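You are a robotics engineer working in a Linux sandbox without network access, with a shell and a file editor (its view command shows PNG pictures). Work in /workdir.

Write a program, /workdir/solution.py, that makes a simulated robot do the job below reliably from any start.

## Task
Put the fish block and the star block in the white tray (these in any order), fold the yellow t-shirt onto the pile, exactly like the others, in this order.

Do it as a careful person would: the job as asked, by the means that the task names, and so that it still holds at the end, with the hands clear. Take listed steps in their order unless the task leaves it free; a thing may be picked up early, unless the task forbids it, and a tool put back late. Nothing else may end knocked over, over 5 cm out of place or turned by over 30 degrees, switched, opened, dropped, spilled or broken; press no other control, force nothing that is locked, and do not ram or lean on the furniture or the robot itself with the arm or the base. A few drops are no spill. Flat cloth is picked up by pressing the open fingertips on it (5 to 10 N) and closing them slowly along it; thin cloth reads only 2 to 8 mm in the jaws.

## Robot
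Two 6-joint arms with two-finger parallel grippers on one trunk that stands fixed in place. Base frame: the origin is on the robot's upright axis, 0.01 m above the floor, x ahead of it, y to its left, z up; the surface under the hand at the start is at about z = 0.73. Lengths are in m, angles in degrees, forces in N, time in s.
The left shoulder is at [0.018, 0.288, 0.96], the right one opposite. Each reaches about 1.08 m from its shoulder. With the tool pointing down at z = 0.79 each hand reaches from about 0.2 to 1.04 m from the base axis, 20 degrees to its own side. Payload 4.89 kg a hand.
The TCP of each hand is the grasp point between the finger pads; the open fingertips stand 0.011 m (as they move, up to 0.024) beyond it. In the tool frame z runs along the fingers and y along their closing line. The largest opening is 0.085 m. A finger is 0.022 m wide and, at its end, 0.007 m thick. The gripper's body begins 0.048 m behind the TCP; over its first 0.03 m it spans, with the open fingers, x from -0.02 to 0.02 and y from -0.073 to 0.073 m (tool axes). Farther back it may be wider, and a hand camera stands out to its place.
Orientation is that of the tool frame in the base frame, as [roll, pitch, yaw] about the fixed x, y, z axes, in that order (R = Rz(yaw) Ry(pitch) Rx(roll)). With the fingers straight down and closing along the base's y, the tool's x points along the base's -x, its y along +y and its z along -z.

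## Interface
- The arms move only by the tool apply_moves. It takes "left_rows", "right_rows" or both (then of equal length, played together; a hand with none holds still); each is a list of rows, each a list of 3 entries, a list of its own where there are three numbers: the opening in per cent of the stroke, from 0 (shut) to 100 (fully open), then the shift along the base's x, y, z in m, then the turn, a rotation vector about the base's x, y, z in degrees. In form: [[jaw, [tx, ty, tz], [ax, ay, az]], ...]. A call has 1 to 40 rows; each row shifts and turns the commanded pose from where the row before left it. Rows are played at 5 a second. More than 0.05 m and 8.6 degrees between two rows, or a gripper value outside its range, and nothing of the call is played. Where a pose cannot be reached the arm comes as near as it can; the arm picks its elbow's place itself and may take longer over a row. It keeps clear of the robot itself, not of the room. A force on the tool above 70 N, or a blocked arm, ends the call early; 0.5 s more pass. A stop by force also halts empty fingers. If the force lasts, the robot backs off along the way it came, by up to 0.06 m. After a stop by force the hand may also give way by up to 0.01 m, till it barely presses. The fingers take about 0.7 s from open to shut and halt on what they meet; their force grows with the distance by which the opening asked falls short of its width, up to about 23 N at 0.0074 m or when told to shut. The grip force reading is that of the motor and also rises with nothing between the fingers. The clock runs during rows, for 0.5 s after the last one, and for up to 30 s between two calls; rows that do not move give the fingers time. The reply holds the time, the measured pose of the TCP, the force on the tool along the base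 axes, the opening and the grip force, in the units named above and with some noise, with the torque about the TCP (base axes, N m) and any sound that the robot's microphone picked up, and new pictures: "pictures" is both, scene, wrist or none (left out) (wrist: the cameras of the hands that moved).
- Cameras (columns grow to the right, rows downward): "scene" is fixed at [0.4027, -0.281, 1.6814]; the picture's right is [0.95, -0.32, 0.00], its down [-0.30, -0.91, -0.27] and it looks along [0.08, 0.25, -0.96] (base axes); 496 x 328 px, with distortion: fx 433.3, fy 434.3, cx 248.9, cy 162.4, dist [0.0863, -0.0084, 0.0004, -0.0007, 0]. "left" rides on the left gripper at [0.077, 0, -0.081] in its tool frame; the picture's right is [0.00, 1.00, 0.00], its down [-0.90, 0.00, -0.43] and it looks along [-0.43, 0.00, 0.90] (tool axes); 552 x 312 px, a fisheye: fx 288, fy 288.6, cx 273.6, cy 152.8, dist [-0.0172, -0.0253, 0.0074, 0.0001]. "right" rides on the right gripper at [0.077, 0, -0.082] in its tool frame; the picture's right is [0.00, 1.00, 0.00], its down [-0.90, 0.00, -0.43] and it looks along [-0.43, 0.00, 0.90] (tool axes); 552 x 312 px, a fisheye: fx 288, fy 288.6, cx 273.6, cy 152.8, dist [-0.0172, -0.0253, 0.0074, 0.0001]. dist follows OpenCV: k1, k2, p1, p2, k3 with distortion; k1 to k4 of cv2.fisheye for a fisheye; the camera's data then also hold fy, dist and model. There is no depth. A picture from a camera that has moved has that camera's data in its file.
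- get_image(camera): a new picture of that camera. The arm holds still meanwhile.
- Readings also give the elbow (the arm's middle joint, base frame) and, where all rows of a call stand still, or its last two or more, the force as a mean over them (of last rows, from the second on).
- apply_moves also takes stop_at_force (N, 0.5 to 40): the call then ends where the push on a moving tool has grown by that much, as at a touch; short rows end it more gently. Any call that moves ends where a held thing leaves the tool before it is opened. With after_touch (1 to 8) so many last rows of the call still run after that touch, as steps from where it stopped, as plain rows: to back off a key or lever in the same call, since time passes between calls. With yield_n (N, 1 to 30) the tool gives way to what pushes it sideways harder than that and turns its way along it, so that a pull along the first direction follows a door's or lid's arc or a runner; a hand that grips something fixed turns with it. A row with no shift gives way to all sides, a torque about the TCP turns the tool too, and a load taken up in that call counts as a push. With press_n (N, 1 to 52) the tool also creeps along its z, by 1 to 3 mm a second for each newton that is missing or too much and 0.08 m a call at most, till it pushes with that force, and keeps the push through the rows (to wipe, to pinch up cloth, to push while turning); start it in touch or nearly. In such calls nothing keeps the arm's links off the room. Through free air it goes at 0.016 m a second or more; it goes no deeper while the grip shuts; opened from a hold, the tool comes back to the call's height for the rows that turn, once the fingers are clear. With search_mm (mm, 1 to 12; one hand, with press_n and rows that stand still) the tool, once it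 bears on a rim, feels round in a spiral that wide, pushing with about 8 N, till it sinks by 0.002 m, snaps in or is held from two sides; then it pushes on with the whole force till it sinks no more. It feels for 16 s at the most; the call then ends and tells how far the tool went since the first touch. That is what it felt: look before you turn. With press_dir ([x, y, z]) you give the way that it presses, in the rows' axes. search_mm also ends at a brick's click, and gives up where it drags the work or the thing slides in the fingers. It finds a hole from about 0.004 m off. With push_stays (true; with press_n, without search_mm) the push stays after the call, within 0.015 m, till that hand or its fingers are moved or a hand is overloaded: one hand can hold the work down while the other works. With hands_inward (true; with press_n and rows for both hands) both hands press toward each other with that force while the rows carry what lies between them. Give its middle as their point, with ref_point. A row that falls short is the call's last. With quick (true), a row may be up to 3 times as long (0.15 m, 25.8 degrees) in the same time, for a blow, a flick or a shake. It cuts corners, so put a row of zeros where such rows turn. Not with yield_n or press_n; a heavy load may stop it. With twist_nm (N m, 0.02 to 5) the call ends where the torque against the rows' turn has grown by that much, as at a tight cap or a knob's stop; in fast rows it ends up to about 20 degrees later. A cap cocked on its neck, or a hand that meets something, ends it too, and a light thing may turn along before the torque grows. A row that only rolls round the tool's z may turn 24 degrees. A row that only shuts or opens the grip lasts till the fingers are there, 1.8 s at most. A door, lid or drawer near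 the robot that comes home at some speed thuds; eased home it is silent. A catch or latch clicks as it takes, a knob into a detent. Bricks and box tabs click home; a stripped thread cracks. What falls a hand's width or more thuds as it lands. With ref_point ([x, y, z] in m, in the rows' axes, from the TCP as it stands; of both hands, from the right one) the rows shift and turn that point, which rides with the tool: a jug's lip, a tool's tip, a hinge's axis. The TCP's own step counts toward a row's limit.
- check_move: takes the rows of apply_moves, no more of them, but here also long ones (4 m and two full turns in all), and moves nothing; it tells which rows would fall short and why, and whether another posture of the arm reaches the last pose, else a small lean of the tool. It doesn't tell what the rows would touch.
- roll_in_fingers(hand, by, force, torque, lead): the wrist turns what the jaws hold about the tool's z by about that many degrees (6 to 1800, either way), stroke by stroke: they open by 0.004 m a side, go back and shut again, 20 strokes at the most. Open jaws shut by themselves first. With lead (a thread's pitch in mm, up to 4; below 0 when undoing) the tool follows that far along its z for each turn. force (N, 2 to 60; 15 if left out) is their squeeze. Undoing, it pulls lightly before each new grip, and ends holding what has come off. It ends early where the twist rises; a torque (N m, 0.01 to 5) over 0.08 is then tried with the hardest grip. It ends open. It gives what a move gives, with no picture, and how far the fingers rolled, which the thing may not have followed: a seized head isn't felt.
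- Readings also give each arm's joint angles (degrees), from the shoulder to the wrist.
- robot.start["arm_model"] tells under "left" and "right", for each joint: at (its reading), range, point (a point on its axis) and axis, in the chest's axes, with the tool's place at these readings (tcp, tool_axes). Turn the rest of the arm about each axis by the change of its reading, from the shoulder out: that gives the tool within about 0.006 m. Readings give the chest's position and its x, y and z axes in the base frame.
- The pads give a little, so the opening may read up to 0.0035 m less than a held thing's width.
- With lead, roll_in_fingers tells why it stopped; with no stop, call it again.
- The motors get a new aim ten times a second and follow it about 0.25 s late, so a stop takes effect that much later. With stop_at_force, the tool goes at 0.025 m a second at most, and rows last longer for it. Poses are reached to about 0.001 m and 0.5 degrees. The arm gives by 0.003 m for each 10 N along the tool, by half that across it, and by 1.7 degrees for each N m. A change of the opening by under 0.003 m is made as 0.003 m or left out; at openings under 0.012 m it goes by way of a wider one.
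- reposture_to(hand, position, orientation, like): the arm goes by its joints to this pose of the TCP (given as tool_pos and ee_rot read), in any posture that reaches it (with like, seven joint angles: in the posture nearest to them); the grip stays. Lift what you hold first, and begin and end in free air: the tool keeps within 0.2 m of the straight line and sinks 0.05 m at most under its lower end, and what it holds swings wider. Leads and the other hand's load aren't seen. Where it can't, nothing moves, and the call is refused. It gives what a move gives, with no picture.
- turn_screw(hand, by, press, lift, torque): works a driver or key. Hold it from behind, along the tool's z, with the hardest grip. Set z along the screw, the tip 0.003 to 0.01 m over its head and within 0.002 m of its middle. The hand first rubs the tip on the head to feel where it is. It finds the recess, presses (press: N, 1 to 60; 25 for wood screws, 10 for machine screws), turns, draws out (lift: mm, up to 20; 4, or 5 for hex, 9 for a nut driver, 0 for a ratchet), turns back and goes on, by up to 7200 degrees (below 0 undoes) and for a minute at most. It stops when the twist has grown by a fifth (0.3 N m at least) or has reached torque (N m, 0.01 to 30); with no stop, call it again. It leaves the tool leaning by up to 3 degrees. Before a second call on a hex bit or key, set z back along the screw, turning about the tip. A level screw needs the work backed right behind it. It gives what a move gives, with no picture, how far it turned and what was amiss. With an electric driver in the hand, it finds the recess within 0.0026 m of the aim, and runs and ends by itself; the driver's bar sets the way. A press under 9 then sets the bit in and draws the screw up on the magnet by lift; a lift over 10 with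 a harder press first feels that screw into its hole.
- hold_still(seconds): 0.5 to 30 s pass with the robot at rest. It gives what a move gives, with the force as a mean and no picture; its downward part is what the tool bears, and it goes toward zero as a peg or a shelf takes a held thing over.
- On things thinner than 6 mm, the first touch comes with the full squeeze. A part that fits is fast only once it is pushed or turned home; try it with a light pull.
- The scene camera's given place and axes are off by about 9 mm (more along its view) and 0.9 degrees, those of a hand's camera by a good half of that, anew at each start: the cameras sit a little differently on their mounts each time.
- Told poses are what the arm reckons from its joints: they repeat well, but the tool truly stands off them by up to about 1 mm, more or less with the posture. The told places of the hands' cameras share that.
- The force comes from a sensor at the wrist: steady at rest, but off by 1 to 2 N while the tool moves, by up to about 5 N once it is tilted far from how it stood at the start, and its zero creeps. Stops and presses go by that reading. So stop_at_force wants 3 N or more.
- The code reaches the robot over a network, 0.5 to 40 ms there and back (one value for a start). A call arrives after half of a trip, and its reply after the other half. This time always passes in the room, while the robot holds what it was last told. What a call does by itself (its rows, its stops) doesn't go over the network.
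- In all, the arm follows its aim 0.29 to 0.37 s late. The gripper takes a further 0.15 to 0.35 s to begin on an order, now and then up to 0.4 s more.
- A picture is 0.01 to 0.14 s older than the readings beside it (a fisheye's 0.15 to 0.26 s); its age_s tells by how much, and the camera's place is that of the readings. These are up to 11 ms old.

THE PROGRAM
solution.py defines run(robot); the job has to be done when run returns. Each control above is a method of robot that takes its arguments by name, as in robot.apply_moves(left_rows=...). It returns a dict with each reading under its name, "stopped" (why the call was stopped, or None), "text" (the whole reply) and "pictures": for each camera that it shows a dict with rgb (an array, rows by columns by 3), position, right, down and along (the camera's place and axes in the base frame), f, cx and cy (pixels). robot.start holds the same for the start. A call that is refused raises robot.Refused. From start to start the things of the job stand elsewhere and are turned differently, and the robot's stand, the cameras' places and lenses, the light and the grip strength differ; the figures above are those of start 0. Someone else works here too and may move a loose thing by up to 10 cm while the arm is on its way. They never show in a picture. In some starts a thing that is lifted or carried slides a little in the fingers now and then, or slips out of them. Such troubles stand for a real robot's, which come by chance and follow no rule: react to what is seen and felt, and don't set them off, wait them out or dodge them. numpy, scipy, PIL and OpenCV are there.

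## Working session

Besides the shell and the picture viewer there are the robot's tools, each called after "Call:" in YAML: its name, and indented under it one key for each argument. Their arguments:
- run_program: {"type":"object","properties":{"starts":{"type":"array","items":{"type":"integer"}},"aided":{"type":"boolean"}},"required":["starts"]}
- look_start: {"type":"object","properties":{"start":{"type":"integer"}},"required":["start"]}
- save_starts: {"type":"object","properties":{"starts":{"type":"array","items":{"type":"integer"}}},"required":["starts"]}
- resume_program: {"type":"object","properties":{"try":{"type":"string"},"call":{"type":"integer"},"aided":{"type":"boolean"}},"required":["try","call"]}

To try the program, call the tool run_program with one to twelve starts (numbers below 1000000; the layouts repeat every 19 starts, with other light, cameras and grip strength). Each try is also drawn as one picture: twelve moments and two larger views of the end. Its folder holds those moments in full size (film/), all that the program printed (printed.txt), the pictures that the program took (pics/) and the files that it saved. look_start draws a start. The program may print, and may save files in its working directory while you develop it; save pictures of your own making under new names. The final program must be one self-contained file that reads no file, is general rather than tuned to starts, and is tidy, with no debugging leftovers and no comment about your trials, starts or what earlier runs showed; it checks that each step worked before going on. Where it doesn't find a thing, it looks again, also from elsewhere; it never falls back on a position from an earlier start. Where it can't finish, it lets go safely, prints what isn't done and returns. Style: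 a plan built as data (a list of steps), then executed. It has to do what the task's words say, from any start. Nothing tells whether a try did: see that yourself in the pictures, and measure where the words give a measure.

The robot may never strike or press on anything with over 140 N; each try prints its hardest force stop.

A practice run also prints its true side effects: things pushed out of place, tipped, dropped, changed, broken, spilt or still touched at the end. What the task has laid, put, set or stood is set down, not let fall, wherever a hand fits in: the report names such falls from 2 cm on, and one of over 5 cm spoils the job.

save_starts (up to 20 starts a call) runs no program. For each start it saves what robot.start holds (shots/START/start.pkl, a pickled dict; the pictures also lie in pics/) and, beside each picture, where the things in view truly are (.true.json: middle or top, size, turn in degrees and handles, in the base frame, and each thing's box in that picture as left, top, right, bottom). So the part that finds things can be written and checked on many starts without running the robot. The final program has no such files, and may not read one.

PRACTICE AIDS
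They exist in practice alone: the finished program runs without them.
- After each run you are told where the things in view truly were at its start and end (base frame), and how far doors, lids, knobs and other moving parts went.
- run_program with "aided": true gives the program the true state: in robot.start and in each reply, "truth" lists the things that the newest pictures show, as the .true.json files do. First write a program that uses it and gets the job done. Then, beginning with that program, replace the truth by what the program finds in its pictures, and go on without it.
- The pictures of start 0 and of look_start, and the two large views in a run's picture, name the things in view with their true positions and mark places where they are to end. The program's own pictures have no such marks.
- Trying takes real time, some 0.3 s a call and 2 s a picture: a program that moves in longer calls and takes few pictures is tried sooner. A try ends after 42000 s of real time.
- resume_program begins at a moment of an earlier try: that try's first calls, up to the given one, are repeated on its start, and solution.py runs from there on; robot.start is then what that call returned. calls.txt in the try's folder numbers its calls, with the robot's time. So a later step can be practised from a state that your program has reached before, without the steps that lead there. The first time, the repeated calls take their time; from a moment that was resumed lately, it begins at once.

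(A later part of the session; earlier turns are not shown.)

```bash
cd /workdir && sed -n 1,520p solution.py
```

```text
"""Put two blocks in the white tray, then fold the yellow t-shirt onto its pile.

A hand's pose is the array [x, y, z, tilt_x, tilt_y, yaw, jaw]: the place of the
fingertips, the way the fingers point off the vertical (degrees), the turn about
them (degrees; at 0 they close along y) and the opening (per cent).
"""
import itertools
from dataclasses import dataclass

import cv2
import numpy as np
from scipy import ndimage, optimize, stats
from scipy.spatial.transform import Rotation

HANDS = ("left", "right")
OTHER = {"left": "right", "right": "left"}
INWARD = {"left": -1.0, "right": 1.0}
ARM_AXIS = {"left": np.array([0.06, 0.42, 0.96]), "right": np.array([0.06, -0.42, 0.96])}
UPPER_ARM, FOREARM = 0.425, 0.392
EASY_STRETCH, FULL_STRETCH, LEAST_STRETCH = 0.803, 0.815, 0.18
CAMERA, CAMERA_SLANT = np.array([0.077, 0.0, -0.081]), 25.5
IMPOSSIBLE = 1000.0
UP = np.array([0.0, 0.0, 1.0])
XY, Z, TILT, YAW, JAW = slice(0, 2), 2, slice(3, 5), 5, 6


class Trouble(Exception):
    """A step cannot be done, or did not work."""


class NoWay(Trouble):
    """The hands cannot get to the poses asked."""


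# ---------------------------------------------------------------- geometry

def length(v):
    return np.linalg.norm(v, axis=-1)


def unit(v):
    v = np.asarray(v, float)
    return v / (length(v)[..., None] + 1e-12)


def heading(angle):
    return np.stack([np.cos(np.radians(angle)), np.sin(np.radians(angle))], -1)


def bearing(v):
    return np.degrees(np.arctan2(v[..., 1], v[..., 0]))


def wrap(angle, period=360.0):
    return (angle + period / 2) % period - period / 2


@dataclass
class Frame:
    """A place and a direction on the table, or an array of them."""
    origin: np.ndarray
    angle: float

    @property
    def axes(self):
        return heading(np.add.outer(self.angle, [0.0, 90.0]))

    @property
    def pivot(self):
        return self.origin[..., None, :] if np.ndim(self.angle) else self.origin

    def at(self, local):
        return self.pivot + np.asarray(local, float) @ self.axes

    def local(self, points):
        return (np.asarray(points, float) - self.pivot) @ np.swapaxes(self.axes, -1, -2)

    def outside(self, size, points):
        """How far the points lie outside a rectangle of this size round the frame."""
        return (abs(self.local(points)) - np.asarray(size) / 2).max(-1)


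def rectangle(size, count=2):
    """Points along the edges of a rectangle round the origin, so many to an edge."""
    grid = np.array(list(itertools.product(np.linspace(-0.5, 0.5, count), repeat=2)))
    return grid[abs(grid).max(-1) == 0.5] * size


def pose(xy, z, tilt=(0.0, 0.0), yaw=0.0, jaw=0.0):
    return np.array([xy[0], xy[1], z, tilt[0], tilt[1], yaw, jaw], float)


def altered(poses, up=0.0, jaw=None):
    poses = np.array(poses, float)
    poses[..., Z] += up
    if jaw is not None:
        poses[..., JAW] = jaw
    return poses


def tool_frame(poses):
    """The TCP's place and the tool's axes at these poses."""
    q = np.reshape(poses, (-1, 7))
    tilt = Rotation.from_rotvec(np.c_[q[:, 4], -q[:, 3], np.zeros(len(q))], degrees=True)
    spin = Rotation.from_rotvec(np.outer(q[:, YAW], UP), degrees=True)
    axes = (tilt * spin).as_matrix() * [-1.0, 1.0, -1.0]
    finger = 0.024 - 0.013 * (np.clip(q[:, JAW], 0, 100) / 100) ** 2.2
    tcp = q[:, :3] - axes[:, :, 2] * finger[:, None]
    tcp[:, Z] += 0.009 * abs(axes[:, 2, 0]) + (0.000425 * q[:, JAW] + 0.005) * abs(axes[:, 2, 1])
    shape = np.shape(poses)[:-1]
    return tcp.reshape(shape + (3,)), axes.reshape(shape + (3, 3))


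def pose_of_tool(hand, tcp, axes, jaw):
    """The inverse of tool_frame, with the yaw that this hand's wrist can take."""
    tilt = unit(axes[:2, 2]) * np.degrees(np.arccos(np.clip(-axes[2, 2], -1, 1)))
    upright = Rotation.from_rotvec([-tilt[1], tilt[0], 0], degrees=True).as_matrix() @ axes
    ahead = bearing(tcp - ARM_AXIS[hand])
    result = pose(tcp, tcp[Z], tilt, ahead + wrap(bearing(-upright[:, 0]) - ahead), jaw)
    result[:3] += tcp - tool_frame(result)[0]
    return result


# ---------------------------------------------------------------- the arms

class Posture:
    """How an arm stands at the given poses of its hand."""

    RADII = np.array([0.082, 0.07, 0.04, 0.04, 0.04, 0.04, 0.02, 0.014, 0.022])

    def __init__(self, hand, poses):
        self.hand = hand
        self.jaw = np.asarray(poses)[..., JAW, None]
        self.tcp, self.axes = tool_frame(poses)
        self.wrist = self.tcp - 0.242 * self.axes[..., 2]
        out = (self.wrist - ARM_AXIS[hand])[..., XY]
        swing = bearing(out) - INWARD[hand] * np.degrees(np.arcsin(np.minimum(1, 0.134 / length(out))))
        self.ahead = np.concatenate([heading(swing), np.zeros(np.shape(swing) + (1,))], -1)
        across = np.cross(UP, self.ahead)
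        self.inward = INWARD[hand] * across
        self.link = unit(np.cross(self.axes[..., 2], across))
        self.forearm_end = self.wrist - 0.1 * self.link - 0.127 * self.inward
        self.stretch = length(self.forearm_end - ARM_AXIS[hand])

    def possible(self):
        """Within the joints' ranges and clear of the trunk."""
        roll = np.degrees(np.arccos(np.clip(-(self.axes[..., 0] * self.link).sum(-1), -1, 1)))
        return ((self.stretch < FULL_STRETCH) & (self.stretch > LEAST_STRETCH)
                & (roll < 168) & (self.tcp[..., 0] > 0.28))

    def capsules(self):
        """The ends of the rods that stand for upper arm, elbow, forearm, wrist, gripper and camera."""
        x, y, z = np.moveaxis(self.axes, -1, 0)
        span = self.forearm_end - ARM_AXIS[self.hand]
        bend = (self.stretch ** 2 + UPPER_ARM ** 2 - FOREARM ** 2) / (2 * UPPER_ARM * self.stretch)
        rise = np.arctan2(span[..., Z], (span * self.ahead).sum(-1)) + np.arccos(np.clip(bend, -1, 1))
        elbow = ARM_AXIS[self.hand] + UPPER_ARM * (np.cos(rise)[..., None] * self.ahead
                                                   + np.sin(rise)[..., None] * UP)
        knuckles, tips, camera = self.tcp - 0.07 * z, self.tcp + 0.005 * z, self.tcp + 0.077 * x - 0.09 * z
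        rods = [(ARM_AXIS[self.hand] + 0.15 * self.inward, elbow + 0.15 * self.inward),
                (elbow + 0.18 * self.inward, elbow),
                (elbow, self.forearm_end),
                (self.forearm_end - 0.02 * self.inward, self.forearm_end + 0.12 * self.inward),
                (self.wrist - 0.12 * self.link, self.wrist),
                (self.wrist - 0.02 * z, self.tcp - 0.1 * z),
                (knuckles - 0.05 * y, knuckles + 0.05 * y),
                (tips - 0.000425 * self.jaw * y, tips + 0.000425 * self.jaw * y),
                (camera, camera - 0.02 * z)]
        return np.stack([rod[0] for rod in rods], -2), np.stack([rod[1] for rod in rods], -2)


def segment_distance(a, b, c, d):
    u, v, w = b - a, d - c, a - c
    uu, uv, vv, uw, vw = [(p * q).sum(-1) + 1e-12 for p, q in ((u, u), (u, v), (v, v), (u, w), (v, w))]
    s = np.clip((uv * vw - vv * uw) / (uu * vv - uv * uv + 1e-14), 0, 1)
    t = np.clip((uv * s + vw) / vv, 0, 1)
    s = np.clip((uv * t - uw) / uu, 0, 1)
    return length(w + s[..., None] * u - t[..., None] * v)


def arm_gap(poses):
    """The free space between the two arms; poses holds those of both hands."""
    a, b = (end[..., :, None, :] for end in Posture("left", poses["left"]).capsules())
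    c, d = (end[..., None, :, :] for end in Posture("right", poses["right"]).capsules())
    return (segment_distance(a, b, c, d) - Posture.RADII[:, None] - Posture.RADII).min((-1, -2))


def keep_apart(tracks):
    """Whether the arms stay clear of each other all the way along these tracks."""
    between = {hand: np.linspace(track[:-1], track[1:], 5) for hand, track in tracks.items()}
    return len(tracks) == 1 or arm_gap(between).min() > 0.008


def within_reach(hand, poses, most=60.0, stretch=EASY_STRETCH):
    """The poses with the fingers pointed outward as far as the arm needs to get there."""
    poses = np.asarray(poses, float)
    extra = np.arange(0.0, most + 1, 2.0)
    outward = unit(poses[..., XY] - ARM_AXIS[hand][XY])
    trials = np.repeat(poses[..., None, :], len(extra), -2)
    trials[..., TILT] += extra[:, None] * outward[..., None, :]
    best = np.maximum(Posture(hand, trials).stretch, stretch).argmin(-1)
    return np.take_along_axis(trials, np.asarray(best)[..., None, None], -2)[..., 0, :]


def hand_options(hand, track, partner, closing, floor):
    """The best ways (costs, tracks) for one hand to hold itself along a track."""
    leans = np.array([0.0] if partner is None else [0.0, 8.0, 16.0, 26.0])
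    leaning = np.repeat(track[None], len(leans), 0)
    if partner is not None:
        leaning[..., TILT] += leans[:, None, None] * unit(partner[:, XY] - track[:, XY])
    leaning = within_reach(hand, leaning)
    ahead = bearing(track[:, XY] - ARM_AXIS[hand][XY])
    yaws = np.ravel(np.add.outer(closing, [90.0, -90.0]))
    middle = (ahead - track[:, YAW]).mean()
    trials = np.repeat(leaning[:, None], len(yaws), 1)
    trials[..., YAW] += (middle + wrap(yaws - middle))[:, None]
    arm = Posture(hand, trials)
    twist = abs(trials[..., YAW] - ahead).max(-1)
    camera = (arm.tcp + arm.axes @ CAMERA)[..., Z].min(-1) - floor
    slant = length(trials[..., TILT] - track[:, TILT]) * np.where(track[:, Z] > floor + 0.15, 0.4, 1.0)
    cost = (slant[..., 0] ** 2 / 60 + slant.max(-1) ** 2 / 100 + 200 * arm.axes[..., 0, 2, 1] ** 2
            + twist / 40 + IMPOSSIBLE * (~arm.possible().all(-1) | (twist > 160) | (camera < 0.04)))
    order = cost.argsort(-1)[:, :8]
    rows = np.arange(len(leans))[:, None]
    return cost[rows, order].ravel(), trials[rows, order].reshape(-1, len(track), 7)


@dataclass
class Stroke:
    """Tracks of fingertips, one for each hand used, from taking hold to letting go.

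    The tracks' yaws are turns from the first pose on; closing lists, for each
    track, the directions in which the fingers may close at that pose.
    """
    tracks: list
    closing: list
    speed: float = 0.12
    jaw: float = 45.0

    def assigned(self, floor, hands=None):
        """The cost of the best sharing among the hands, and each hand's poses."""
        tracks = np.asarray(self.tracks, float)
        partners = tracks[::-1] if len(tracks) == 2 else [None]
        best = (IMPOSSIBLE, None)
        for order in [hands] if hands else itertools.permutations(HANDS, len(tracks)):
            costs, ways = zip(*[hand_options(*each, floor) for each in zip(order, tracks, partners, self.closing)])
            if sum(cost.min() for cost in costs) >= best[0]:
                continue
            total = costs[0]
            if len(tracks) == 2:
                first, second = [np.concatenate([way, altered(way[:, [0, -1]], 0.07)], 1) for way in ways]
                gap = arm_gap({order[0]: first[:, None], order[1]: second[None]}).min(-1)
                total = total[:, None] + costs[1] + 600 * np.maximum(0.025 - gap, 0) + IMPOSSIBLE * (gap < 0.008)
            for pick in zip(*np.unravel_index(total.argsort(None)[:20], total.shape)):
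                poses = {hand: way[k] for hand, way, k in zip(order, ways, pick)}
                if total[pick] < best[0] and keep_apart(poses):
                    best = (total[pick], poses)
        return best


def viewing_poses(hand, now, target, height, aims, twists):
    """The cost and the poses from which a hand's camera sees the target from as nearly above as it can.

    aims: how far below the picture's middle the target lies at each pose, in degrees.
    """
    out = target[XY] - ARM_AXIS[hand][XY]
    yaws = sorted(bearing(out) + np.array(twists), key=lambda yaw: 2 * abs(yaw - now[YAW]) + abs(yaw - bearing(out)))
    for back in (0.0, 0.03, -0.05, 0.06, -0.1, 0.1, 0.15, -0.15, 0.2, 0.26, 0.33, 0.4, 0.5, 0.65, 0.8):
        eye = target + np.r_[-back * unit(out), height]
        sight = unit(target - eye)
        for yaw in yaws:
            x = -np.r_[heading(yaw), 0.0]
            x = unit(x - sight * (x @ sight))
            nods = Rotation.from_rotvec(np.outer(CAMERA_SLANT + np.array(aims), [0, 1, 0]), degrees=True).as_matrix()
            poses = np.array([pose_of_tool(hand, eye - axes @ CAMERA, axes, 100.0)
                              for axes in np.column_stack([x, np.cross(sight, x), sight]) @ nods])
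            arm = Posture(hand, poses)
            if arm.possible().all() and 0.24 < arm.stretch.min() and arm.stretch.max() < 0.805:
                return 5 * abs(back) + length(out), poses
    return IMPOSSIBLE, []


def stations(tracks):
    """Tracks by hand as a list of stations, each with one pose for every hand."""
    return [dict(zip(tracks, poses)) for poses in zip(*tracks.values())]


class Arms:
    """Moves the hands through poses."""

    def __init__(self, robot):
        self.robot = robot
        self.reply = robot.start
        self.now = {hand: self.measured(hand, min(100.0, self.width(hand) / 0.00085)) for hand in HANDS}

    def width(self, hand):
        return self.reply[hand + "_width"]

    def measured(self, hand, jaw):
        axes = Rotation.from_euler("xyz", self.reply[hand + "_ee_rot"], degrees=True).as_matrix()
        return pose_of_tool(hand, np.array(self.reply[hand + "_tool_pos"]), axes, jaw)

    def sampled(self, route, speed, spin):
        """Both hands' poses, one for each row, from where they are along a list of stations."""
        path = {hand: [self.now[hand]] for hand in HANDS}
        for station in route:
            steps = {hand: station.get(hand, path[hand][-1]) - path[hand][-1] for hand in HANDS}
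            seconds = max(max(length(step[:3]) / station.get("speed", speed),
                              (length(step[TILT]) + abs(step[YAW])) / spin) for step in steps.values())
            count = max(station.get("rows", 1), int(np.ceil(5 * seconds)))
            for hand, step in steps.items():
                path[hand].extend(path[hand][-1] + np.outer(np.arange(1, count + 1) / count, step))
        return {hand: np.array(poses) for hand, poses in path.items()}

    def fitted(self, route, speed, spin):
        path = self.sampled(route, speed, spin)
        for hand in HANDS:
            if any(hand in station for station in route):
                path[hand][1:] = within_reach(hand, path[hand][1:], 30.0, FULL_STRETCH - 0.001)
        return path

    def is_clear(self, route):
        path = self.fitted(route, 0.15, 40.0)
        gap = arm_gap(path)
        moving = [hand for hand in HANDS if any(hand in station for station in route)]
        return (gap[1:].min() > min(0.007, gap[0] - 0.002)
                and all(Posture(hand, path[hand][1:]).possible().all() for hand in moving))

    def move(self, route, speed=0.22, spin=42.0, **options):
        """Play a list of stations; tells whether the hands got to its end."""
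        path = self.fitted(route, speed, spin)
        hands = [hand for hand in HANDS if any(hand in station for station in route)]
        rows = {}
        for hand in hands:
            tcp, axes = tool_frame(path[hand])
            shifts = np.diff(tcp, axis=0)
            turns = Rotation.from_matrix(axes[1:] @ axes[:-1].transpose(0, 2, 1)).as_rotvec(degrees=True)
            if length(shifts).max() > 0.0499 or length(turns).max() > 8.59:
                options["quick"] = True
            jaws = np.clip(path[hand][1:, JAW], 0, 100).round(3)
            rows[hand] = [list(row) for row in zip(jaws.tolist(), shifts.round(6).tolist(), turns.round(4).tolist())]
        total = len(rows[hands[0]])
        for first in range(0, total, 40):
            self.reply = self.robot.apply_moves(
                **{hand + "_rows": rows[hand][first:first + 40] for hand in hands}, **options)
            cut_short = bool(self.reply["stopped"]) or "out of reach" in self.reply["text"]
            for hand in hands:
                aim = path[hand][min(first + 40, total)]
                reached = self.measured(hand, aim[JAW])
                astray = cut_short or "press_n" in options or length(reached[:3] - aim[:3]) > 0.005
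                self.now[hand] = reached if astray else aim
            if cut_short:
                return False
        return True

    def follow(self, route, speed):
        """Play a list of stations; where that is cut short, go on with those beyond the nearest."""
        while route and not self.move(route, speed, 60.0):
            misses = [sum(length(q[:3] - self.now[hand][:3]) for hand, q in station.items()) for station in route]
            route = route[np.argmin(misses) + 1:]

    def here(self, hands, up=0.0, jaw=None):
        return {hand: altered(self.now[hand], up, jaw) for hand in hands}

    def pinch(self, hands):
        """Press the open fingertips on the cloth and shut them along it."""
        shut = {}
        for hand in hands:
            tcp, axes = tool_frame(self.now[hand])
            shut[hand] = pose_of_tool(hand, tcp + 0.0002 * axes[:, 0], axes, 0.0)
        self.move([{**self.here(hands), "rows": 2}, shut, {"rows": 2}], press_n=7)

    def let_go(self, hands, jaw, up):
        opened, raised = self.here(hands, 0.001, jaw), self.here(hands, up, jaw)
        for _ in range(3):
            if self.move([opened, {"rows": 3}, raised]):
                return

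    def rest_pose(self, hand, z, out=0.7):
        return pose((0.45, -out * INWARD[hand]), z, jaw=self.now[hand][JAW])

    def go(self, goal, height, speed=0.5, wait=0):
        """Travel to the goal poses by a way that is this high at least; speed is that of the last stretch."""
        for skipped in (0, 3, 8):
            routes = itertools.chain(self.routes_to(goal, height), self.routes_to(goal, height - 0.045))
            route = next(itertools.islice(routes, skipped, None), None)
            if route is None:
                break
            if self.move(route + [{**goal, "speed": speed}] + [{}] * wait, 0.5, 100.0):
                return
            if self.reply["stopped"]:
                raise Trouble("an arm was held up on its way")
        raise NoWay("the arms are in each other's way")

    def routes_to(self, goal, height):
        """Ways to above the goal poses that keep the arms apart, the simplest first."""
        def raised(poses):
            return {hand: within_reach(hand, altered(q, max(0.0, height - q[Z])), 30.0, FULL_STRETCH - 0.004)
                    for hand, q in poses.items()}

        def drawn_back(hand, way):
            q = start[hand].copy()
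            q[XY] += way * unit(self.rest_pose(hand, 0.0, 0.5)[XY] - q[XY])
            return q

        def detours(origin):
            yield []
            yield from ([{hand: end[hand]}] for hand in goal)
            for share, out in itertools.product((0.3, 0.6, 1.0), (0.4, 0.7)):
                aside = {hand: q + share * (self.rest_pose(hand, q[Z], out) - q) for hand, q in origin.items()}
                yield [aside]
                for hand in goal:
                    yield [{OTHER[hand]: aside[OTHER[hand]]}, {hand: end[hand]}]
                    yield [aside, {hand: end[hand]}]

        start, end = raised(self.now), raised(goal)
        lift = {hand: q for hand, q in start.items() if q[Z] > self.now[hand][Z] + 0.002}
        escapes = [{hand: drawn_back(hand, way) for hand in hands}
                   for way in (0.1, 0.3) for hands in (HANDS, HANDS[:1], HANDS[1:])]
        for escape in [{}] + escapes:
            for detour in detours({**start, **escape}):
                route = [station for station in (lift, escape, *detour, end) if station]
                if self.is_clear(route + [goal]):
                    yield route


# ---------------------------------------------------------------- pictures

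def tints(picture):
    """For each pixel its colours, and the logarithms of its red and its blue over its green."""
    rgb = cv2.GaussianBlur(picture["rgb"].astype(np.float32), (0, 0), 0.7) + 4
    return rgb, np.log(rgb[..., ::2] / rgb[..., 1:2])


def colour_cast(pictures):
    """A camera's tint on grey, from pictures that show much grey floor and much wood."""
    values = np.concatenate([tint[(rgb.max(-1) < 252) & (rgb[..., 1] > 70)] for rgb, tint in map(tints, pictures)])
    ticks = np.arange(-0.6, 0.6, 0.01)
    counts = ndimage.gaussian_filter(np.histogram2d(*values.T, [ticks, ticks])[0], 2.0)
    both = counts * np.roll(counts, (-5, 20), (0, 1))
    return ticks[list(np.unravel_index(both.argmax(), both.shape))] - [0.02, -0.01]


class View:
    """A hand camera's picture; mount is the camera's shift and turn off its told place."""

    def __init__(self, picture, mount, cast):
        self.picture = picture
        self.set_mount(mount)
        rgb, tint = tints(picture)
        self.brightness = rgb[..., 1]
        self.red, self.blue = np.moveaxis(tint - cast * np.clip((258 - rgb.min(-1)) / 20, 0, 1)[..., None], -1, 0)
        self.warmth = self.red - self.blue
        rows, columns = np.indices(self.red.shape)
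        aside, below = abs(columns - picture["cx"]) / picture["f"], (rows - picture["cy"]) / picture["f"]
        grey = ndimage.binary_opening((abs(self.warmth) < 0.18) | (rgb.max(-1) < 64), iterations=2)
        zone = (below > np.maximum(0.07, 0.9 * (aside - 0.42))) & (aside > 0.24)
        joined = ndimage.binary_propagation(rows == rows.max(), mask=zone & ndimage.binary_dilation(grey, iterations=2))
        self.fingers = zone & ndimage.binary_dilation(joined, iterations=5)

    def set_mount(self, mount):
        axes = np.column_stack([self.picture[key] for key in ("right", "down", "along")])
        self.place = self.picture["position"] + axes @ mount[:3]
        self.axes = axes @ Rotation.from_rotvec(mount[3:], degrees=True).as_matrix()

    def project(self, points):
        ray = (points - self.place) @ self.axes
        angle = np.minimum(np.arctan2(length(ray[..., XY]), ray[..., Z]), 1.3)
        radius = angle * np.polyval(np.r_[self.picture["dist"][3::-1], 1.0], angle ** 2)
        return (unit(ray[..., XY]) * radius[..., None] * [self.picture["f"], self.picture["fy"]]
                + [self.picture["cx"], self.picture["cy"]])

    def colour(self, name):
        """For each pixel, from 0 to 1, how surely it has this colour."""
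        red, blue = self.red, self.blue
        margins = {"yellow": (-0.5 - blue, red + 0.16, 0.42 - red),
                   "red": (red - 0.42, blue + 0.3),
                   "blue": (blue - 0.18, blue - red - 0.32),
                   "green": (-0.24 - red, 0.04 - blue)}[name]
        return np.clip(0.5 + 5 * np.min(margins, 0), 0, 1) * (self.brightness > 18)

    def plain_warmth(self):
        """The warmth of what has no strong colour: wood is warm, trays and floor are not."""
        strong = sum(self.colour(name) for name in ("yellow", "red", "blue", "green")) > 0.02
        return np.where(ndimage.binary_dilation(strong, iterations=2), np.nan, self.warmth)

    def wood(self):
        warm = (self.warmth > 0.12) & (self.warmth < 0.6)
        if not warm.any():
            return warm
        bright = np.percentile(self.brightness[warm], 70)
        usual = np.median(self.warmth[warm & (self.brightness >= bright)])
        return (abs(self.warmth - usual - 0.04) < 0.15) & (self.brightness > 0.62 * bright) | (self.brightness > 254)

    def sample(self, field, points, z):
        """The field's values where these points are seen; not a number where they are hidden."""
        pixels = self.project(np.dstack([points, np.full(points.shape[:2], z)])).astype(np.float32)
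        return cv2.remap(np.where(self.fingers, np.nan, field).astype(np.float32), pixels, None,
                         cv2.INTER_LINEAR, borderMode=cv2.BORDER_CONSTANT, borderValue=np.nan)


class Patch:
    """A square grid of places round a frame's origin."""

    def __init__(self, frame, half, step):
        ticks = step * np.arange(-round(half / step), round(half / step) + 1)
        self.step = step
        self.local = np.stack(np.meshgrid(ticks, ticks, indexing="ij"), -1)
        self.points = frame.at(self.local)

    def seen(self, views, field, z):
        """The mean over the views of field(view) at height z."""
        values = np.array([view.sample(field(view), self.points, z) for view in views])
        count = np.isfinite(values).sum(0)
        return np.where(count > 0, np.nansum(values, 0) / np.maximum(count, 1), np.nan)

    def coloured(self, views, name, z):
        return self.seen(views, lambda view: view.colour(name), z) > 0.5

    def blobs(self, mask, least_area):
```

```bash
cd /workdir && sed -n 520,1010p solution.py
```

```text
    def blobs(self, mask, least_area):
        """The mask's pieces of at least this area, holes filled, the largest first."""
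        labels, _ = ndimage.label(ndimage.binary_opening(ndimage.binary_fill_holes(mask), np.ones((3, 3))))
        areas = np.bincount(labels.ravel())[1:] * self.step ** 2
        return [labels == k + 1 for k in np.argsort(-areas) if areas[k] >= least_area]


def enclosing_box(points):
    """The frame and the size of the smallest rectangle round the points."""
    centre, size, angle = cv2.minAreaRect((1000 * points).astype(np.float32))
    return Frame(np.array(centre) / 1000, angle), np.array(size) / 1000


def hull(points):
    """Points along the convex outline of these."""
    corners = cv2.approxPolyDP(cv2.convexHull(points.astype(np.float32)), 0.003, True)[:, 0].astype(float)
    return np.linspace(corners, np.roll(corners, 1, 0), 3, endpoint=False).reshape(-1, 2)


class Table:
    """The table's top: its height, and the rectangle at whose edges bright wood ends."""

    def __init__(self, views, z):
        self.z = z
        self.patch = Patch(Frame(np.array([0.7, 0.0]), 0.0), 1.25, 0.005)
        places, falls, backing = [], [], 0
        for view in views:
            shade = view.sample(np.log(view.brightness) + 2 * np.clip(view.warmth, 0, 0.25), self.patch.points, z)
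            wood = ndimage.binary_opening(view.sample(view.wood(), self.patch.points, z) > 0.5, iterations=3)
            fall = -np.nan_to_num(np.stack(np.gradient(shade), -1))
            edge = (length(fall) > 0.04) & ndimage.binary_dilation(wood, iterations=4)
            places.append(self.patch.points[edge])
            falls.append(fall[edge])
            backing += np.where(wood, 1, -2) * np.isfinite(shade)
        places, falls, top = np.concatenate(places), np.concatenate(falls), self.patch.points[backing >= 2][::20]
        if len(top) < 100:
            raise Trouble("the table is not to be seen")
        ticks = np.arange(-2.5, 2.5, 0.004)
        votes = []
        for angle in range(360):
            offsets = places @ heading(angle)
            fits = (abs(wrap(bearing(falls) - angle)) < 12) & (offsets > np.percentile(top @ heading(angle), 75))
            votes.append(np.histogram(offsets[fits], ticks, weights=np.minimum(length(falls[fits]), 0.15))[0])
        votes = ndimage.gaussian_filter1d(votes, 2.5, axis=1)
        sides = votes.max(1).reshape(4, 90).sum(0).argmax() + np.arange(0, 360, 90)
        self.normals, self.offsets = -heading(sides), -ticks[votes[sides].argmax(1)]

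    def margin(self, points):
        """How far inside the outline the points lie."""
        return (points @ self.normals.T - self.offsets).min(-1)


# ---------------------------------------------------------------- blocks and trays

BLOCK_SIDE, BLOCK_HEIGHT = 0.046, 0.028
BLOCK_COLOURS = {"fish": "blue", "star": "red", "boat": "green"}
WHITE_TRAY, STOCK_TRAY, RIM_HEIGHT = np.array([0.168, 0.148]), np.array([0.25, 0.21]), 0.011
PILE, PILE_HEIGHT = np.array([0.199, 0.18]), 0.044


def find_block(views, table, name, near=None):
    """The block's frame, or None; near narrows the search to a finer one round a place."""
    patch = table.patch if near is None else Patch(Frame(near, 0.0), 0.2, 0.001)
    for view in sorted(views, key=lambda view: view.axes[Z, Z]):
        sureness = view.colour(BLOCK_COLOURS[name])
        solid = ndimage.binary_erosion(ndimage.binary_fill_holes(ndimage.binary_closing(sureness > 0.3, iterations=4)))
        top, foot = [view.sample(np.maximum(sureness, solid), patch.points, table.z + up) > 0.5
                     for up in (BLOCK_HEIGHT + 0.001, 0.005)]
        for blob in patch.blobs(top & foot, 0.0008):
            frame, size = enclosing_box(patch.points[blob])
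            around = frame.origin + 0.036 * heading(np.arange(0.0, 360.0, 15.0))[None]
            cloth = view.sample(view.colour("yellow"), around, table.z + BLOCK_HEIGHT)
            if (size.min() > 0.02 and size.max() < 0.065 and table.margin(frame.origin) > 0.01
                    and np.mean(cloth < 0.5) > 0.7):
                return frame
    return None


def find_emblem(view, name, guess):
    """The pixel at the middle of the white picture on a block near a guessed point, or None."""
    sureness = view.colour(BLOCK_COLOURS[name])
    labels, count = ndimage.label(sureness > 0.5)
    expected, side = view.project(guess), view.picture["f"] * BLOCK_SIDE / length(guess - view.place)
    for k in np.flatnonzero(np.bincount(labels.ravel())[1:] > 0.35 * side ** 2) + 1:
        face = ndimage.binary_fill_holes(ndimage.binary_closing(labels == k))
        emblem = ndimage.binary_erosion(face) & (labels != k)
        if emblem.sum() > 0.1 * side ** 2 and not view.fingers[emblem].any():
            pixel = np.array(ndimage.center_of_mass(emblem))[::-1]
            if length(pixel - expected) < side:
                return pixel
    return None


def calibrate(views, blocks, z):
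    """The cameras' mounts for which all views of the blocks agree, and the worst miss in pixels.

    views: by hand; blocks: rough places by name.
    """
    names = list(blocks)
    sightings = [(side, view, k, find_emblem(view, name, np.r_[blocks[name], z + BLOCK_HEIGHT]))
                 for side, hand in enumerate(HANDS) for view in views[hand] for k, name in enumerate(names)]
    sightings = [each for each in sightings if each[-1] is not None]
    guess = np.r_[np.zeros(12), np.ravel([blocks[name] for name in names])]
    doubt = np.r_[np.tile([0.004] * 3 + [0.4] * 3, 2), np.full(len(guess) - 12, 0.05)]

    def misses(x):
        for side, view, k, pixel in sightings:
            view.set_mount(x[6 * side:6 * side + 6])
            yield view.project(np.r_[x[12 + 2 * k:14 + 2 * k], z + BLOCK_HEIGHT]) - pixel

    x = optimize.least_squares(lambda x: np.r_[np.ravel(list(misses(x))) / 0.25, (x - guess) / doubt],
                               guess, x_scale=doubt, loss="soft_l1", f_scale=2.0).x
    enough = all(sum(each[0] == side for each in sightings) >= 5 for side in (0, 1))
    worst = length(np.array(list(misses(x)))).max() if enough else np.inf
    return dict(zip(HANDS, x[:12].reshape(2, 6))), worst


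def best_rectangle(field, guess, size, spread, band):
    """The rectangle's frame with the greatest fall of field(patch) from inside its edges to outside."""
    def search(frame, turns, spread, step):
        patch = Patch(frame, length(size) / 2 + band + spread, step)
        values = field(patch).astype(np.float32)
        middle = len(values) // 2
        layers = np.dstack([np.nan_to_num(values), np.isfinite(values)]).astype(np.float32)
        best = (-np.inf, frame)
        for turn in turns:
            turned = cv2.warpAffine(layers, cv2.getRotationMatrix2D((middle, middle), -turn, 1), values.shape)
            small, exact, large = [
                cv2.boxFilter(turned, -1, tuple(2 * round((side / 2 + grow) / step - 0.5) + 1 for side in size[::-1]),
                              normalize=False) for grow in (-band, 0.0, band)]
            inner, outer = exact - small, large - exact
            score = inner[..., 0] - outer[..., 0]
            score[length(patch.local) > spread] = -np.inf
            at = np.unravel_index(score.argmax(), score.shape)
            if score[at] > best[0]:
                turned_frame = Frame(frame.origin, frame.angle + turn)
                best = (score[at], Frame(turned_frame.at(patch.local[at]), turned_frame.angle))
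        return best[0] * step ** 2 / (4 * size.sum() * band), best[1]

    rough = search(Frame(guess, 0.0), np.arange(-90.0, 90.0, 3.0), spread, 0.003)[1]
    return search(rough, np.arange(-3.5, 3.6, 0.5), 0.008, 0.001)


def find_tray(views, table, guess, size, spread):
    """The frame of a grey or white tray on the wood, its long side first; or None."""
    def greyness(patch):
        warmth = np.maximum(*[patch.seen(views, View.plain_warmth, table.z + up) for up in (0.0, RIM_HEIGHT)])
        warmth[table.margin(patch.points) < 0] = np.nan
        if np.isnan(warmth).all():
            return warmth
        return np.clip(1.8 - 3.6 * warmth / max(np.nanpercentile(warmth, 70), 0.05), -1, 1)

    score, frame = best_rectangle(greyness, guess, size, spread, 0.009)
    return frame if score > 0.35 else None


# ---------------------------------------------------------------- the shirts

SHIRT_LENGTH, SHIRT_WIDTH, SLEEVE, CLOTH_STEP = 0.375, 0.288, 0.095, 0.0015
HEAP_RADII = 0.001 * np.array([101, 86, 77, 70, 68, 70, 73, 85, 106, 107, 103, 103, 99, 81, 80, 81, 76, 73,
                               85, 100, 102, 97, 91, 78, 71, 76, 86, 84, 98, 106, 99, 90, 76, 87, 96, 104])
HEAP_CUFFS = np.array([[0.0115, 0.098], [0.0335, -0.092]])


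def find_yellow_things(views, table):
    """Rough places of the pile, which shows its print, and of the loose shirt."""
    patch, z = table.patch, table.z + PILE_HEIGHT
    blobs = patch.blobs(np.any([patch.coloured([view], "yellow", z) for view in views], 0), 0.015)
    blobs = [blob for blob in blobs if table.margin(patch.points[blob].mean(0)) > 0][:2]
    if len(blobs) < 2:
        return None
    redness = np.nan_to_num([patch.seen([view], lambda view: view.red, z) for view in views]).max(0)
    blobs.sort(key=lambda blob: -np.sort(redness[ndimage.binary_erosion(blob, iterations=4)])[-8:].mean())
    return [patch.points[blob].mean(0) for blob in blobs]


def find_cloth(views, guess, z, half=0.33):
    """Points that fill the outline of the yellow cloth nearest to a place, or None."""
    patch = Patch(Frame(guess, 0.0), half, CLOTH_STEP)
    pieces = [patch.points[blob] for blob in patch.blobs(patch.coloured(views, "yellow", z), 0.012)]
    return min(pieces, key=lambda points: length(points.mean(0) - guess), default=None)


def find_pile(views, table, guess):
    """The frames of the stock tray and of its top shirt, both directed to the collar; or None."""
    tray = find_tray(views, table, guess, STOCK_TRAY, 0.07)
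    cloth = find_cloth(views, guess, table.z + PILE_HEIGHT - 0.01, 0.2)
    to_collar = print_direction(views, guess, table.z + PILE_HEIGHT)
    if tray is None or cloth is None or to_collar is None:
        return None
    tray = Frame(tray.origin, to_collar + wrap(tray.angle - to_collar, 180.0))
    return tray, Frame(tray.at(np.percentile(tray.local(cloth), [0.3, 99.7], 0).mean(0)), tray.angle)


def print_direction(views, middle, z):
    """The direction of a folded shirt's collar: its print runs from a blue fish to a green boat."""
    patch = Patch(Frame(middle, 0.0), 0.16, 0.002)
    shirts = patch.blobs(patch.coloured(views, "yellow", z), 0.015)
    if not shirts:
        return None
    inside = ndimage.binary_erosion(ndimage.binary_closing(shirts[0], iterations=8), iterations=3)
    red, blue = patch.seen(views, lambda view: view.red, z), patch.seen(views, lambda view: view.blue, z)
    fish, boat = inside & (blue > 0.05) & (red < -0.05), inside & (red < -0.15) & (blue < -0.25)
    if min(fish.sum(), boat.sum()) < 8:
        return None
    return bearing(np.median(patch.points[boat], 0) - np.median(patch.points[fish], 0)) + 90


def find_cuffs(points, directions=None):
    """Where to take a crumpled shirt by its sleeves.

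    In an unfamiliar heap: at its tips in the given directions from its middle, else at the two farthest apart.
    """
    out, spokes = points - points.mean(0), np.arange(0, 360, 10)
    radii = CLOTH_STEP * np.sqrt(np.bincount(np.round(bearing(out) / 10).astype(int) % 36, minlength=36) * 36 / np.pi)
    misfits = [abs(np.interp(spokes - turn, spokes, HEAP_RADII, period=360) - radii).mean() for turn in range(360)]
    if min(misfits) < 0.0045:
        return Frame(points.mean(0), np.argmin(misfits)).at(HEAP_CUFFS)
    if directions is None:
        spans = points @ heading(spokes).T
        widest = spans[:, np.ptp(spans, axis=0).argmax()]
        tips = points[[widest.argmax(), widest.argmin()]]
    else:
        tips = points[(length(out) * (abs(wrap(bearing(out) - directions[:, None])) < 13)).argmax(-1)]
    return np.array([points[length(points - tip) < 0.02].mean(0) for tip in tips])


class Cloth:
    """The outline of cloth that lies flat, in a frame at the middle of its near end."""

    def __init__(self, points, angle, guides=(0.5, 0.5)):
        """guides: how much the left and the right edge count in squaring the frame with the cloth."""
        self.points = points
        self.area = len(points) * CLOTH_STEP ** 2
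        self.set_frame(Frame(points.mean(0), angle))
        for _ in range(3):
            along = np.linspace(0.03, self.length - 0.03, 15)
            edges = np.array([[self.edge(each, side) for side in (1, -1)] for each in along])
            slope = stats.theilslopes(edges @ guides, along)[0]
            middle = np.median(edges.mean(-1) - slope * along)
            self.set_frame(Frame(self.frame.at([0.0, middle]), self.frame.angle + np.degrees(np.arctan(slope))))

    def set_frame(self, frame):
        first, last = np.percentile(frame.local(self.points)[:, 0], [0.1, 99.5])
        self.frame, self.length = Frame(frame.at([first, 0.0]), frame.angle), last - first
        self.local = self.frame.local(self.points)

    def extreme(self, axis, where, side):
        off = abs(self.local[:, 1 - axis] - where)
        return side * (side * self.local[off < off.min() + 0.003, axis]).max()

    def edge(self, along, side):
        """How far across the left (side 1) or the right edge (side -1) lies."""
        return self.extreme(1, along, side)

    def end(self, across, side):
        """How far along the far (side 1) or the near end (side -1) lies."""
        return self.extreme(0, across, side)

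    def width(self, along):
        return self.edge(along, 1) - self.edge(along, -1)

    def body_edge(self, side):
        return np.median([self.edge(along, side) for along in (0.2, 0.25, 0.3)])

    def far_corner(self, side):
        return self.local[(self.local @ [1.3, side]).argmax()]

    def shows_hem(self):
        along, across = self.far_corner(1) - self.far_corner(-1)
        return abs(along) < 0.07 and abs(across - SHIRT_WIDTH) < 0.06 and self.area > 0.6 * SHIRT_LENGTH * SHIRT_WIDTH

    def is_flat(self):
        return self.length > 0.94 * SHIRT_LENGTH and self.area > 0.96 * SHIRT_LENGTH * SHIRT_WIDTH

    def shows_sleeves(self):
        return all(side * (self.edge(SLEEVE, side) - self.body_edge(side)) > 0.02 for side in (1, -1))


# ---------------------------------------------------------------- strokes

FOLDED_WIDTH = 0.165
SLOTS = rectangle([0.086, 0.066])


def side_by_side(frame, z, across, path):
    """Parallel tracks at these distances across the frame, through (distance along it, height)."""
    return [[pose(frame.at([along, each]), z + up) for along, up in path] for each in across]


def arch(start, end, z, rise, landing, rolls=(0.0, 0.0)):
    """A track that turns cloth over; rolls: by how many degrees the fingers point at the crease, first and last."""
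    return [pose(start + (end - start) * (1 - np.cos(np.pi * share)) / 2,
                 z + landing * share + rise * length(end - start) / 2 * np.sin(np.pi * share),
                 unit(end - start) * (rolls[0] - share * sum(rolls)))
            for share in np.linspace(0.0, 1.0, 7)]


def drawing_out(cuff, place, z):
    """Draw one cuff of the crumpled shirt to another place."""
    return Stroke([arch(cuff, place, z, 0.5, 0.008)], [bearing(place - cuff) + np.array([45, 90, 135])])


def spreading(cuffs, work, z):
    """Lift the shirt by its cuffs, draw them apart and drape it face down."""
    start = Frame(cuffs.mean(0), bearing(cuffs[0] - cuffs[1]) - 90)
    turn, shift = wrap(work.angle - start.angle), work.at([0.32, 0.0]) - start.origin
    draping = side_by_side(work, z, (0.2125, -0.2125), [(0.32, 0.36), (0.32, 0.29), (0.18, 0.11), (0.04, 0.01)])
    tracks = []
    for side, cuff, drape in zip((1, -1), cuffs, np.array(draping)):
        inward = unit(start.origin - cuff)
        lean = inward * np.interp(arm_distances(cuff).min(), (0.3, 0.42), (-5.0, 15.0))
        drape[:, YAW] = turn
        swing = [pose(Frame(start.origin + share * shift, start.angle + share * turn).at([0.0, side * half]),
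                      z + 0.38, yaw=share * turn) for share, half in ((0.15, 0.16), (0.45, 0.18), (0.75, 0.19))]
        tracks.append([pose(cuff, z, lean), pose(cuff - 0.025 * inward, z + 0.25, lean), *swing, *drape])
    tracks = np.array(tracks)
    tracks[:, 1:5, 0] += np.maximum(0.0, 0.31 - tracks[:, 1:5, 0].min(0))
    return Stroke(tracks, start.angle + np.array([[45, 60, 75, 90], [135, 150, 165, 180]]), speed=0.22)


def shaking_out(corners, work, z):
    """Hang the shirt from the corners of its hem and drape it again, collar first."""
    path = [(0.15, 0.2), (-0.02, 0.39), (0.01, 0.33), (0.17, 0.12), (0.34, 0.012)]
    tracks = [[pose(corner, z)] + drape for corner, drape in zip(corners, side_by_side(work, z, (0.13, -0.13), path))]
    return Stroke(tracks, [work.angle + 90] * 2, speed=0.2)


def side_fold(cloth, side, crease, z, jaw=36.0):
    """Turn one side in along a crease this far from the frame's middle, the sleeve a little deeper.

    The pinch slides the shirt outward by half the opening, which the crease has to follow.
    """
    tracks = []
    for along, taper in ((SLEEVE, 0.004), (cloth.far_corner(side)[0] - 0.017, 0.0)):
        across = cloth.edge(min(along, cloth.length - 0.03), side) - side * 0.004
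        end = 2 * side * (crease + 0.00036 * jaw - taper) - across
        tracks.append(arch(*cloth.frame.at([[along, across], [along, end]]), z + 0.002, 0.9, 0.007, (0.0, 32.0)))
    return Stroke(tracks, [cloth.frame.angle + 90] * 2, jaw=jaw)


def cross_fold(cloth, z, inset=0.027):
    """Bring the shoulders over onto the hem."""
    tracks = []
    for side in (1, -1):
        ends = [[inset, cloth.edge(0.05, side) - side * 0.02],
                [cloth.length - inset, side * (cloth.width(0.05) / 2 - 0.017)]]
        tracks.append(arch(*cloth.frame.at(ends), z + 0.004, 0.75, 0.012, (25.0, 25.0)))
    return Stroke(tracks, [cloth.frame.angle + 90] * 2, speed=0.2)


def carrying(cloth, pile, z):
    """Lift the folded shirt by its crease, trail its collar onto the pile and lay the rest down behind it."""
    path = [(0.15, 0.03), (0.125, 0.1), (0.07, 0.15), (0.015, 0.13), (-0.04, 0.075), (-0.072, 0.016)]
    half = cloth.width(0.03) / 2 - 0.022
    tracks = np.array(side_by_side(pile, z + PILE_HEIGHT, (half, -half), path))
    tracks[..., TILT] = 15 * pile.axes[0]
    across = [cloth.edge(0.03, side) - side * 0.022 for side in (1, -1)]
    holds = [pose(cloth.frame.at([cloth.end(each, -1) + 0.012, each]), z + 0.004) for each in across]
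    return Stroke([[hold, *track] for hold, track in zip(holds, tracks)], [cloth.frame.angle] * 2, speed=0.1, jaw=55.0)


def stowing(block, tray, others, z):
    """The hand's poses that take a block low over the rim to a free corner of the tray."""
    def room(points):
        return min(other.outside(BLOCK_SIDE, points).min() for other in others)

    def want(clearance, enough):
        return max(0.0, enough - clearance) + (clearance < 0.002)

    options = []
    for slot, closing, quarter in itertools.product(tray.at(SLOTS), (block.angle, block.angle + 90), (0, 90, -90)):
        turn = wrap(tray.angle - closing, 90.0) + quarter
        taking = Frame(block.origin, closing).at(rectangle([0.082, 0.024], 3))
        leaving = Frame(slot, closing + turn).at(rectangle([0.072, 0.024], 3))
        on_table = tray.outside(WHITE_TRAY, taking).min() > 0.004
        cost = (2000 * want(room(slot + rectangle([0.046, 0.046], 3) @ tray.axes), 0.012)
                + 500 * (want(room(taking), 0.02) + want(room(leaving), 0.015))
                + 300 * max(0.0, 0.035 - room(np.linspace(block.origin, slot, 9)))
                + 20 * length(slot - block.origin) + abs(turn) / 50 + 4 * (not on_table))
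        low = z + (0.006 if on_table else 0.014)
        floor = 0.0 if tray.outside(WHITE_TRAY, block.origin) < -0.02 else 0.004
        track = [pose(block.origin, low), pose(block.origin, low + 0.035), pose(slot, low + 0.035, yaw=turn),
                 pose(slot, low + floor, yaw=turn)]
        options += [(cost + effort, poses) for effort, poses in rigid_holds(altered(track, jaw=40.0), closing, z)]
    cost, poses = min(options, key=lambda option: option[0])
    if cost >= IMPOSSIBLE:
        raise Trouble("no hand can take the block to a free place in the tray")
    return poses


def rigid_holds(track, closing, z):
    """For each hand, the cost and the poses of moving a rigid thing, the fingers' slant to it kept."""
    for hand in HANDS:
        tilts = within_reach(hand, track, stretch=0.811)[:, TILT]
        worst = length(tilts).argmax()
        slanted = track.copy()
        slanted[:, TILT] = length(tilts[worst]) * heading(bearing(tilts[worst]) + track[:, YAW] - track[worst, YAW])
        cost, poses = Stroke([slanted], [closing]).assigned(z, [hand])
        yield cost + length(tilts[worst]) ** 2 / 40, poses


# ---------------------------------------------------------------- room on the table

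CREASE, DOCK_BEHIND_CREASE = 0.18, 0.15
SHIRT_ROOM = np.array([(-0.02, 0.08), (0.04, 0.2), (0.14, 0.2), (0.26, 0.17), (0.39, 0.17), (0.39, 0.05)])
WORK_OUTLINE = np.r_[SHIRT_ROOM, SHIRT_ROOM * [1, -1], rectangle(STOCK_TRAY, 3) + [CREASE - DOCK_BEHIND_CREASE, 0]]
WORK_HOLDS = [((-0.04, 0.07), (-0.04, -0.07)), ((0.35, 0.07), (0.35, -0.07)),
              ((0.1, 0.18), (0.35, 0.14)), ((0.1, -0.18), (0.35, -0.14))]
STOCK_GRIPS = [(end * 0.123, across, 0.0) for end in (1, -1) for across in (-0.078, 0.0, 0.078)]


@dataclass
class Tray:
    """A tray: where it belongs, where it is, and the places (x, y, closing) where its rim can be gripped."""
    size: np.ndarray
    home: Frame
    frame: Frame
    grips: list

    def outline(self):
        return self.frame.at(rectangle(self.size, 6))


def free_grips(tray, blocks):
    """The places on the white tray's rim that have no block behind them."""
    (long, short), fractions = WHITE_TRAY / 2 - 0.002, (-0.6, -0.3, 0.0, 0.3, 0.6)
    grips = [grip for side in (1, -1) for each in fractions
             for grip in ((side * long, each * short, 0.0), (each * long, side * short, 90.0))]
    fingers = [Frame(tray.at(grip[:2]), tray.angle + grip[2]).at(rectangle([0.036, 0.022], 3)) for grip in grips]
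    return [grip for grip, points in zip(grips, fingers)
            if all(block.outside(BLOCK_SIDE, points).min() > 0.006 for block in blocks)]


def arm_distances(points):
    return np.stack([length(points - ARM_AXIS[hand][XY]) for hand in HANDS], -1)


def tray_ways(table, tray, goal, obstacles):
    """Free ways for a tray to the goal, each as (cost, four rows of x, y, angle), the best first."""
    chance, count = np.random.default_rng(0), 1500
    start = np.r_[tray.frame.origin, tray.frame.angle]
    change = np.tile(np.r_[goal.origin - start[XY], wrap(goal.angle - start[2])], (count, 1, 1))
    if abs(change[0, 0, 2]) > 130:
        change[1::2, 0, 2] -= 360 * np.sign(change[0, 0, 2])
    shares = np.tile(np.linspace(0.0, 1.0, 4)[:, None], (count, 1, 3))
    shares[2:, 1:3, 2] = np.sort(np.clip(chance.uniform(-1, 2, (count - 2, 2)), 0, 1))
    ways = start + shares * change
    ways[2:, 1:3, XY] += chance.normal(size=(count - 2, 2, 2)) * chance.uniform(0, 0.2, (count - 2, 1, 1))
    legs = np.diff(ways, axis=1)
    steps = ways[:, :-1, None] + np.linspace(0.0, 1.0, 8)[:, None] * legs[:, :, None]
    frames = Frame(steps[..., XY], steps[..., 2])
    room = np.minimum(frames.outside(tray.size, obstacles).min(-1),
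                      table.margin(frames.at(rectangle(tray.size))).min(-1) + 0.01)
    grips = frames.at(np.array(tray.grips)[:, XY])
    reach = (arm_distances(grips) + (grips[..., :1] < 0.3)).max(2).min((-1, -2))
    travel, turn = length(legs[..., XY]), abs(legs[..., 2])
    costs = (travel + (travel + turn / 400) * 150 * np.maximum(0.04 - room, 0).mean(-1)
             + np.maximum(reach - 0.9, 0) * (turn / 10 + 3 * travel)).sum(-1)
    tightest = min(0.012, room[0, 0, 0] - 0.002, room[0, -1, -1] - 0.002)
    free = np.flatnonzero((room.min((1, 2)) > tightest) & (reach.max(-1) < 1.075))
    return [(costs[k], ways[k]) for k in free[costs[free].argsort()[:6]]]


def along_way(way):
    """Frames at short steps along a way."""
    steps = np.concatenate([way[:1]] + [np.linspace(a, b, 7)[1:] for a, b in zip(way, way[1:])])
    return Frame(steps[:, XY], steps[:, 2])


def dragging(table, tray, goal, obstacles, missed=()):
    """The hand's poses that slide a tray as far toward the goal as one grip on its rim allows.

    missed: places where a grip has failed.
    """
    for _, way in tray_ways(table, tray, goal, obstacles):
        for count in (4, 3, 2):
            frames, options = along_way(way[:count]), []
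            for *place, closing in tray.grips:
                track = np.array([pose(point, table.z + 0.0055, yaw=angle - way[0, 2])
                                  for point, angle in zip(frames.at([place])[:, 0], frames.angle)])
                doubt = 10 * sum(length(track[0, XY] - each) < 0.03 for each in missed)
                options += [(cost + doubt, poses) for cost, poses in rigid_holds(track, way[0, 2] + closing, table.z)]
            cost, poses = min(options, key=lambda option: option[0])
            far_out = arm_distances(frames.at(np.array(tray.grips)[:, XY])).min((1, 2)).max() > 0.92
            if cost < (IMPOSSIBLE if count == 2 or far_out and np.ptp(frames.angle) < 12 else 12):
                return poses
    raise Trouble("a tray is out of reach, or its way is not free")


def dock_of(work):
```

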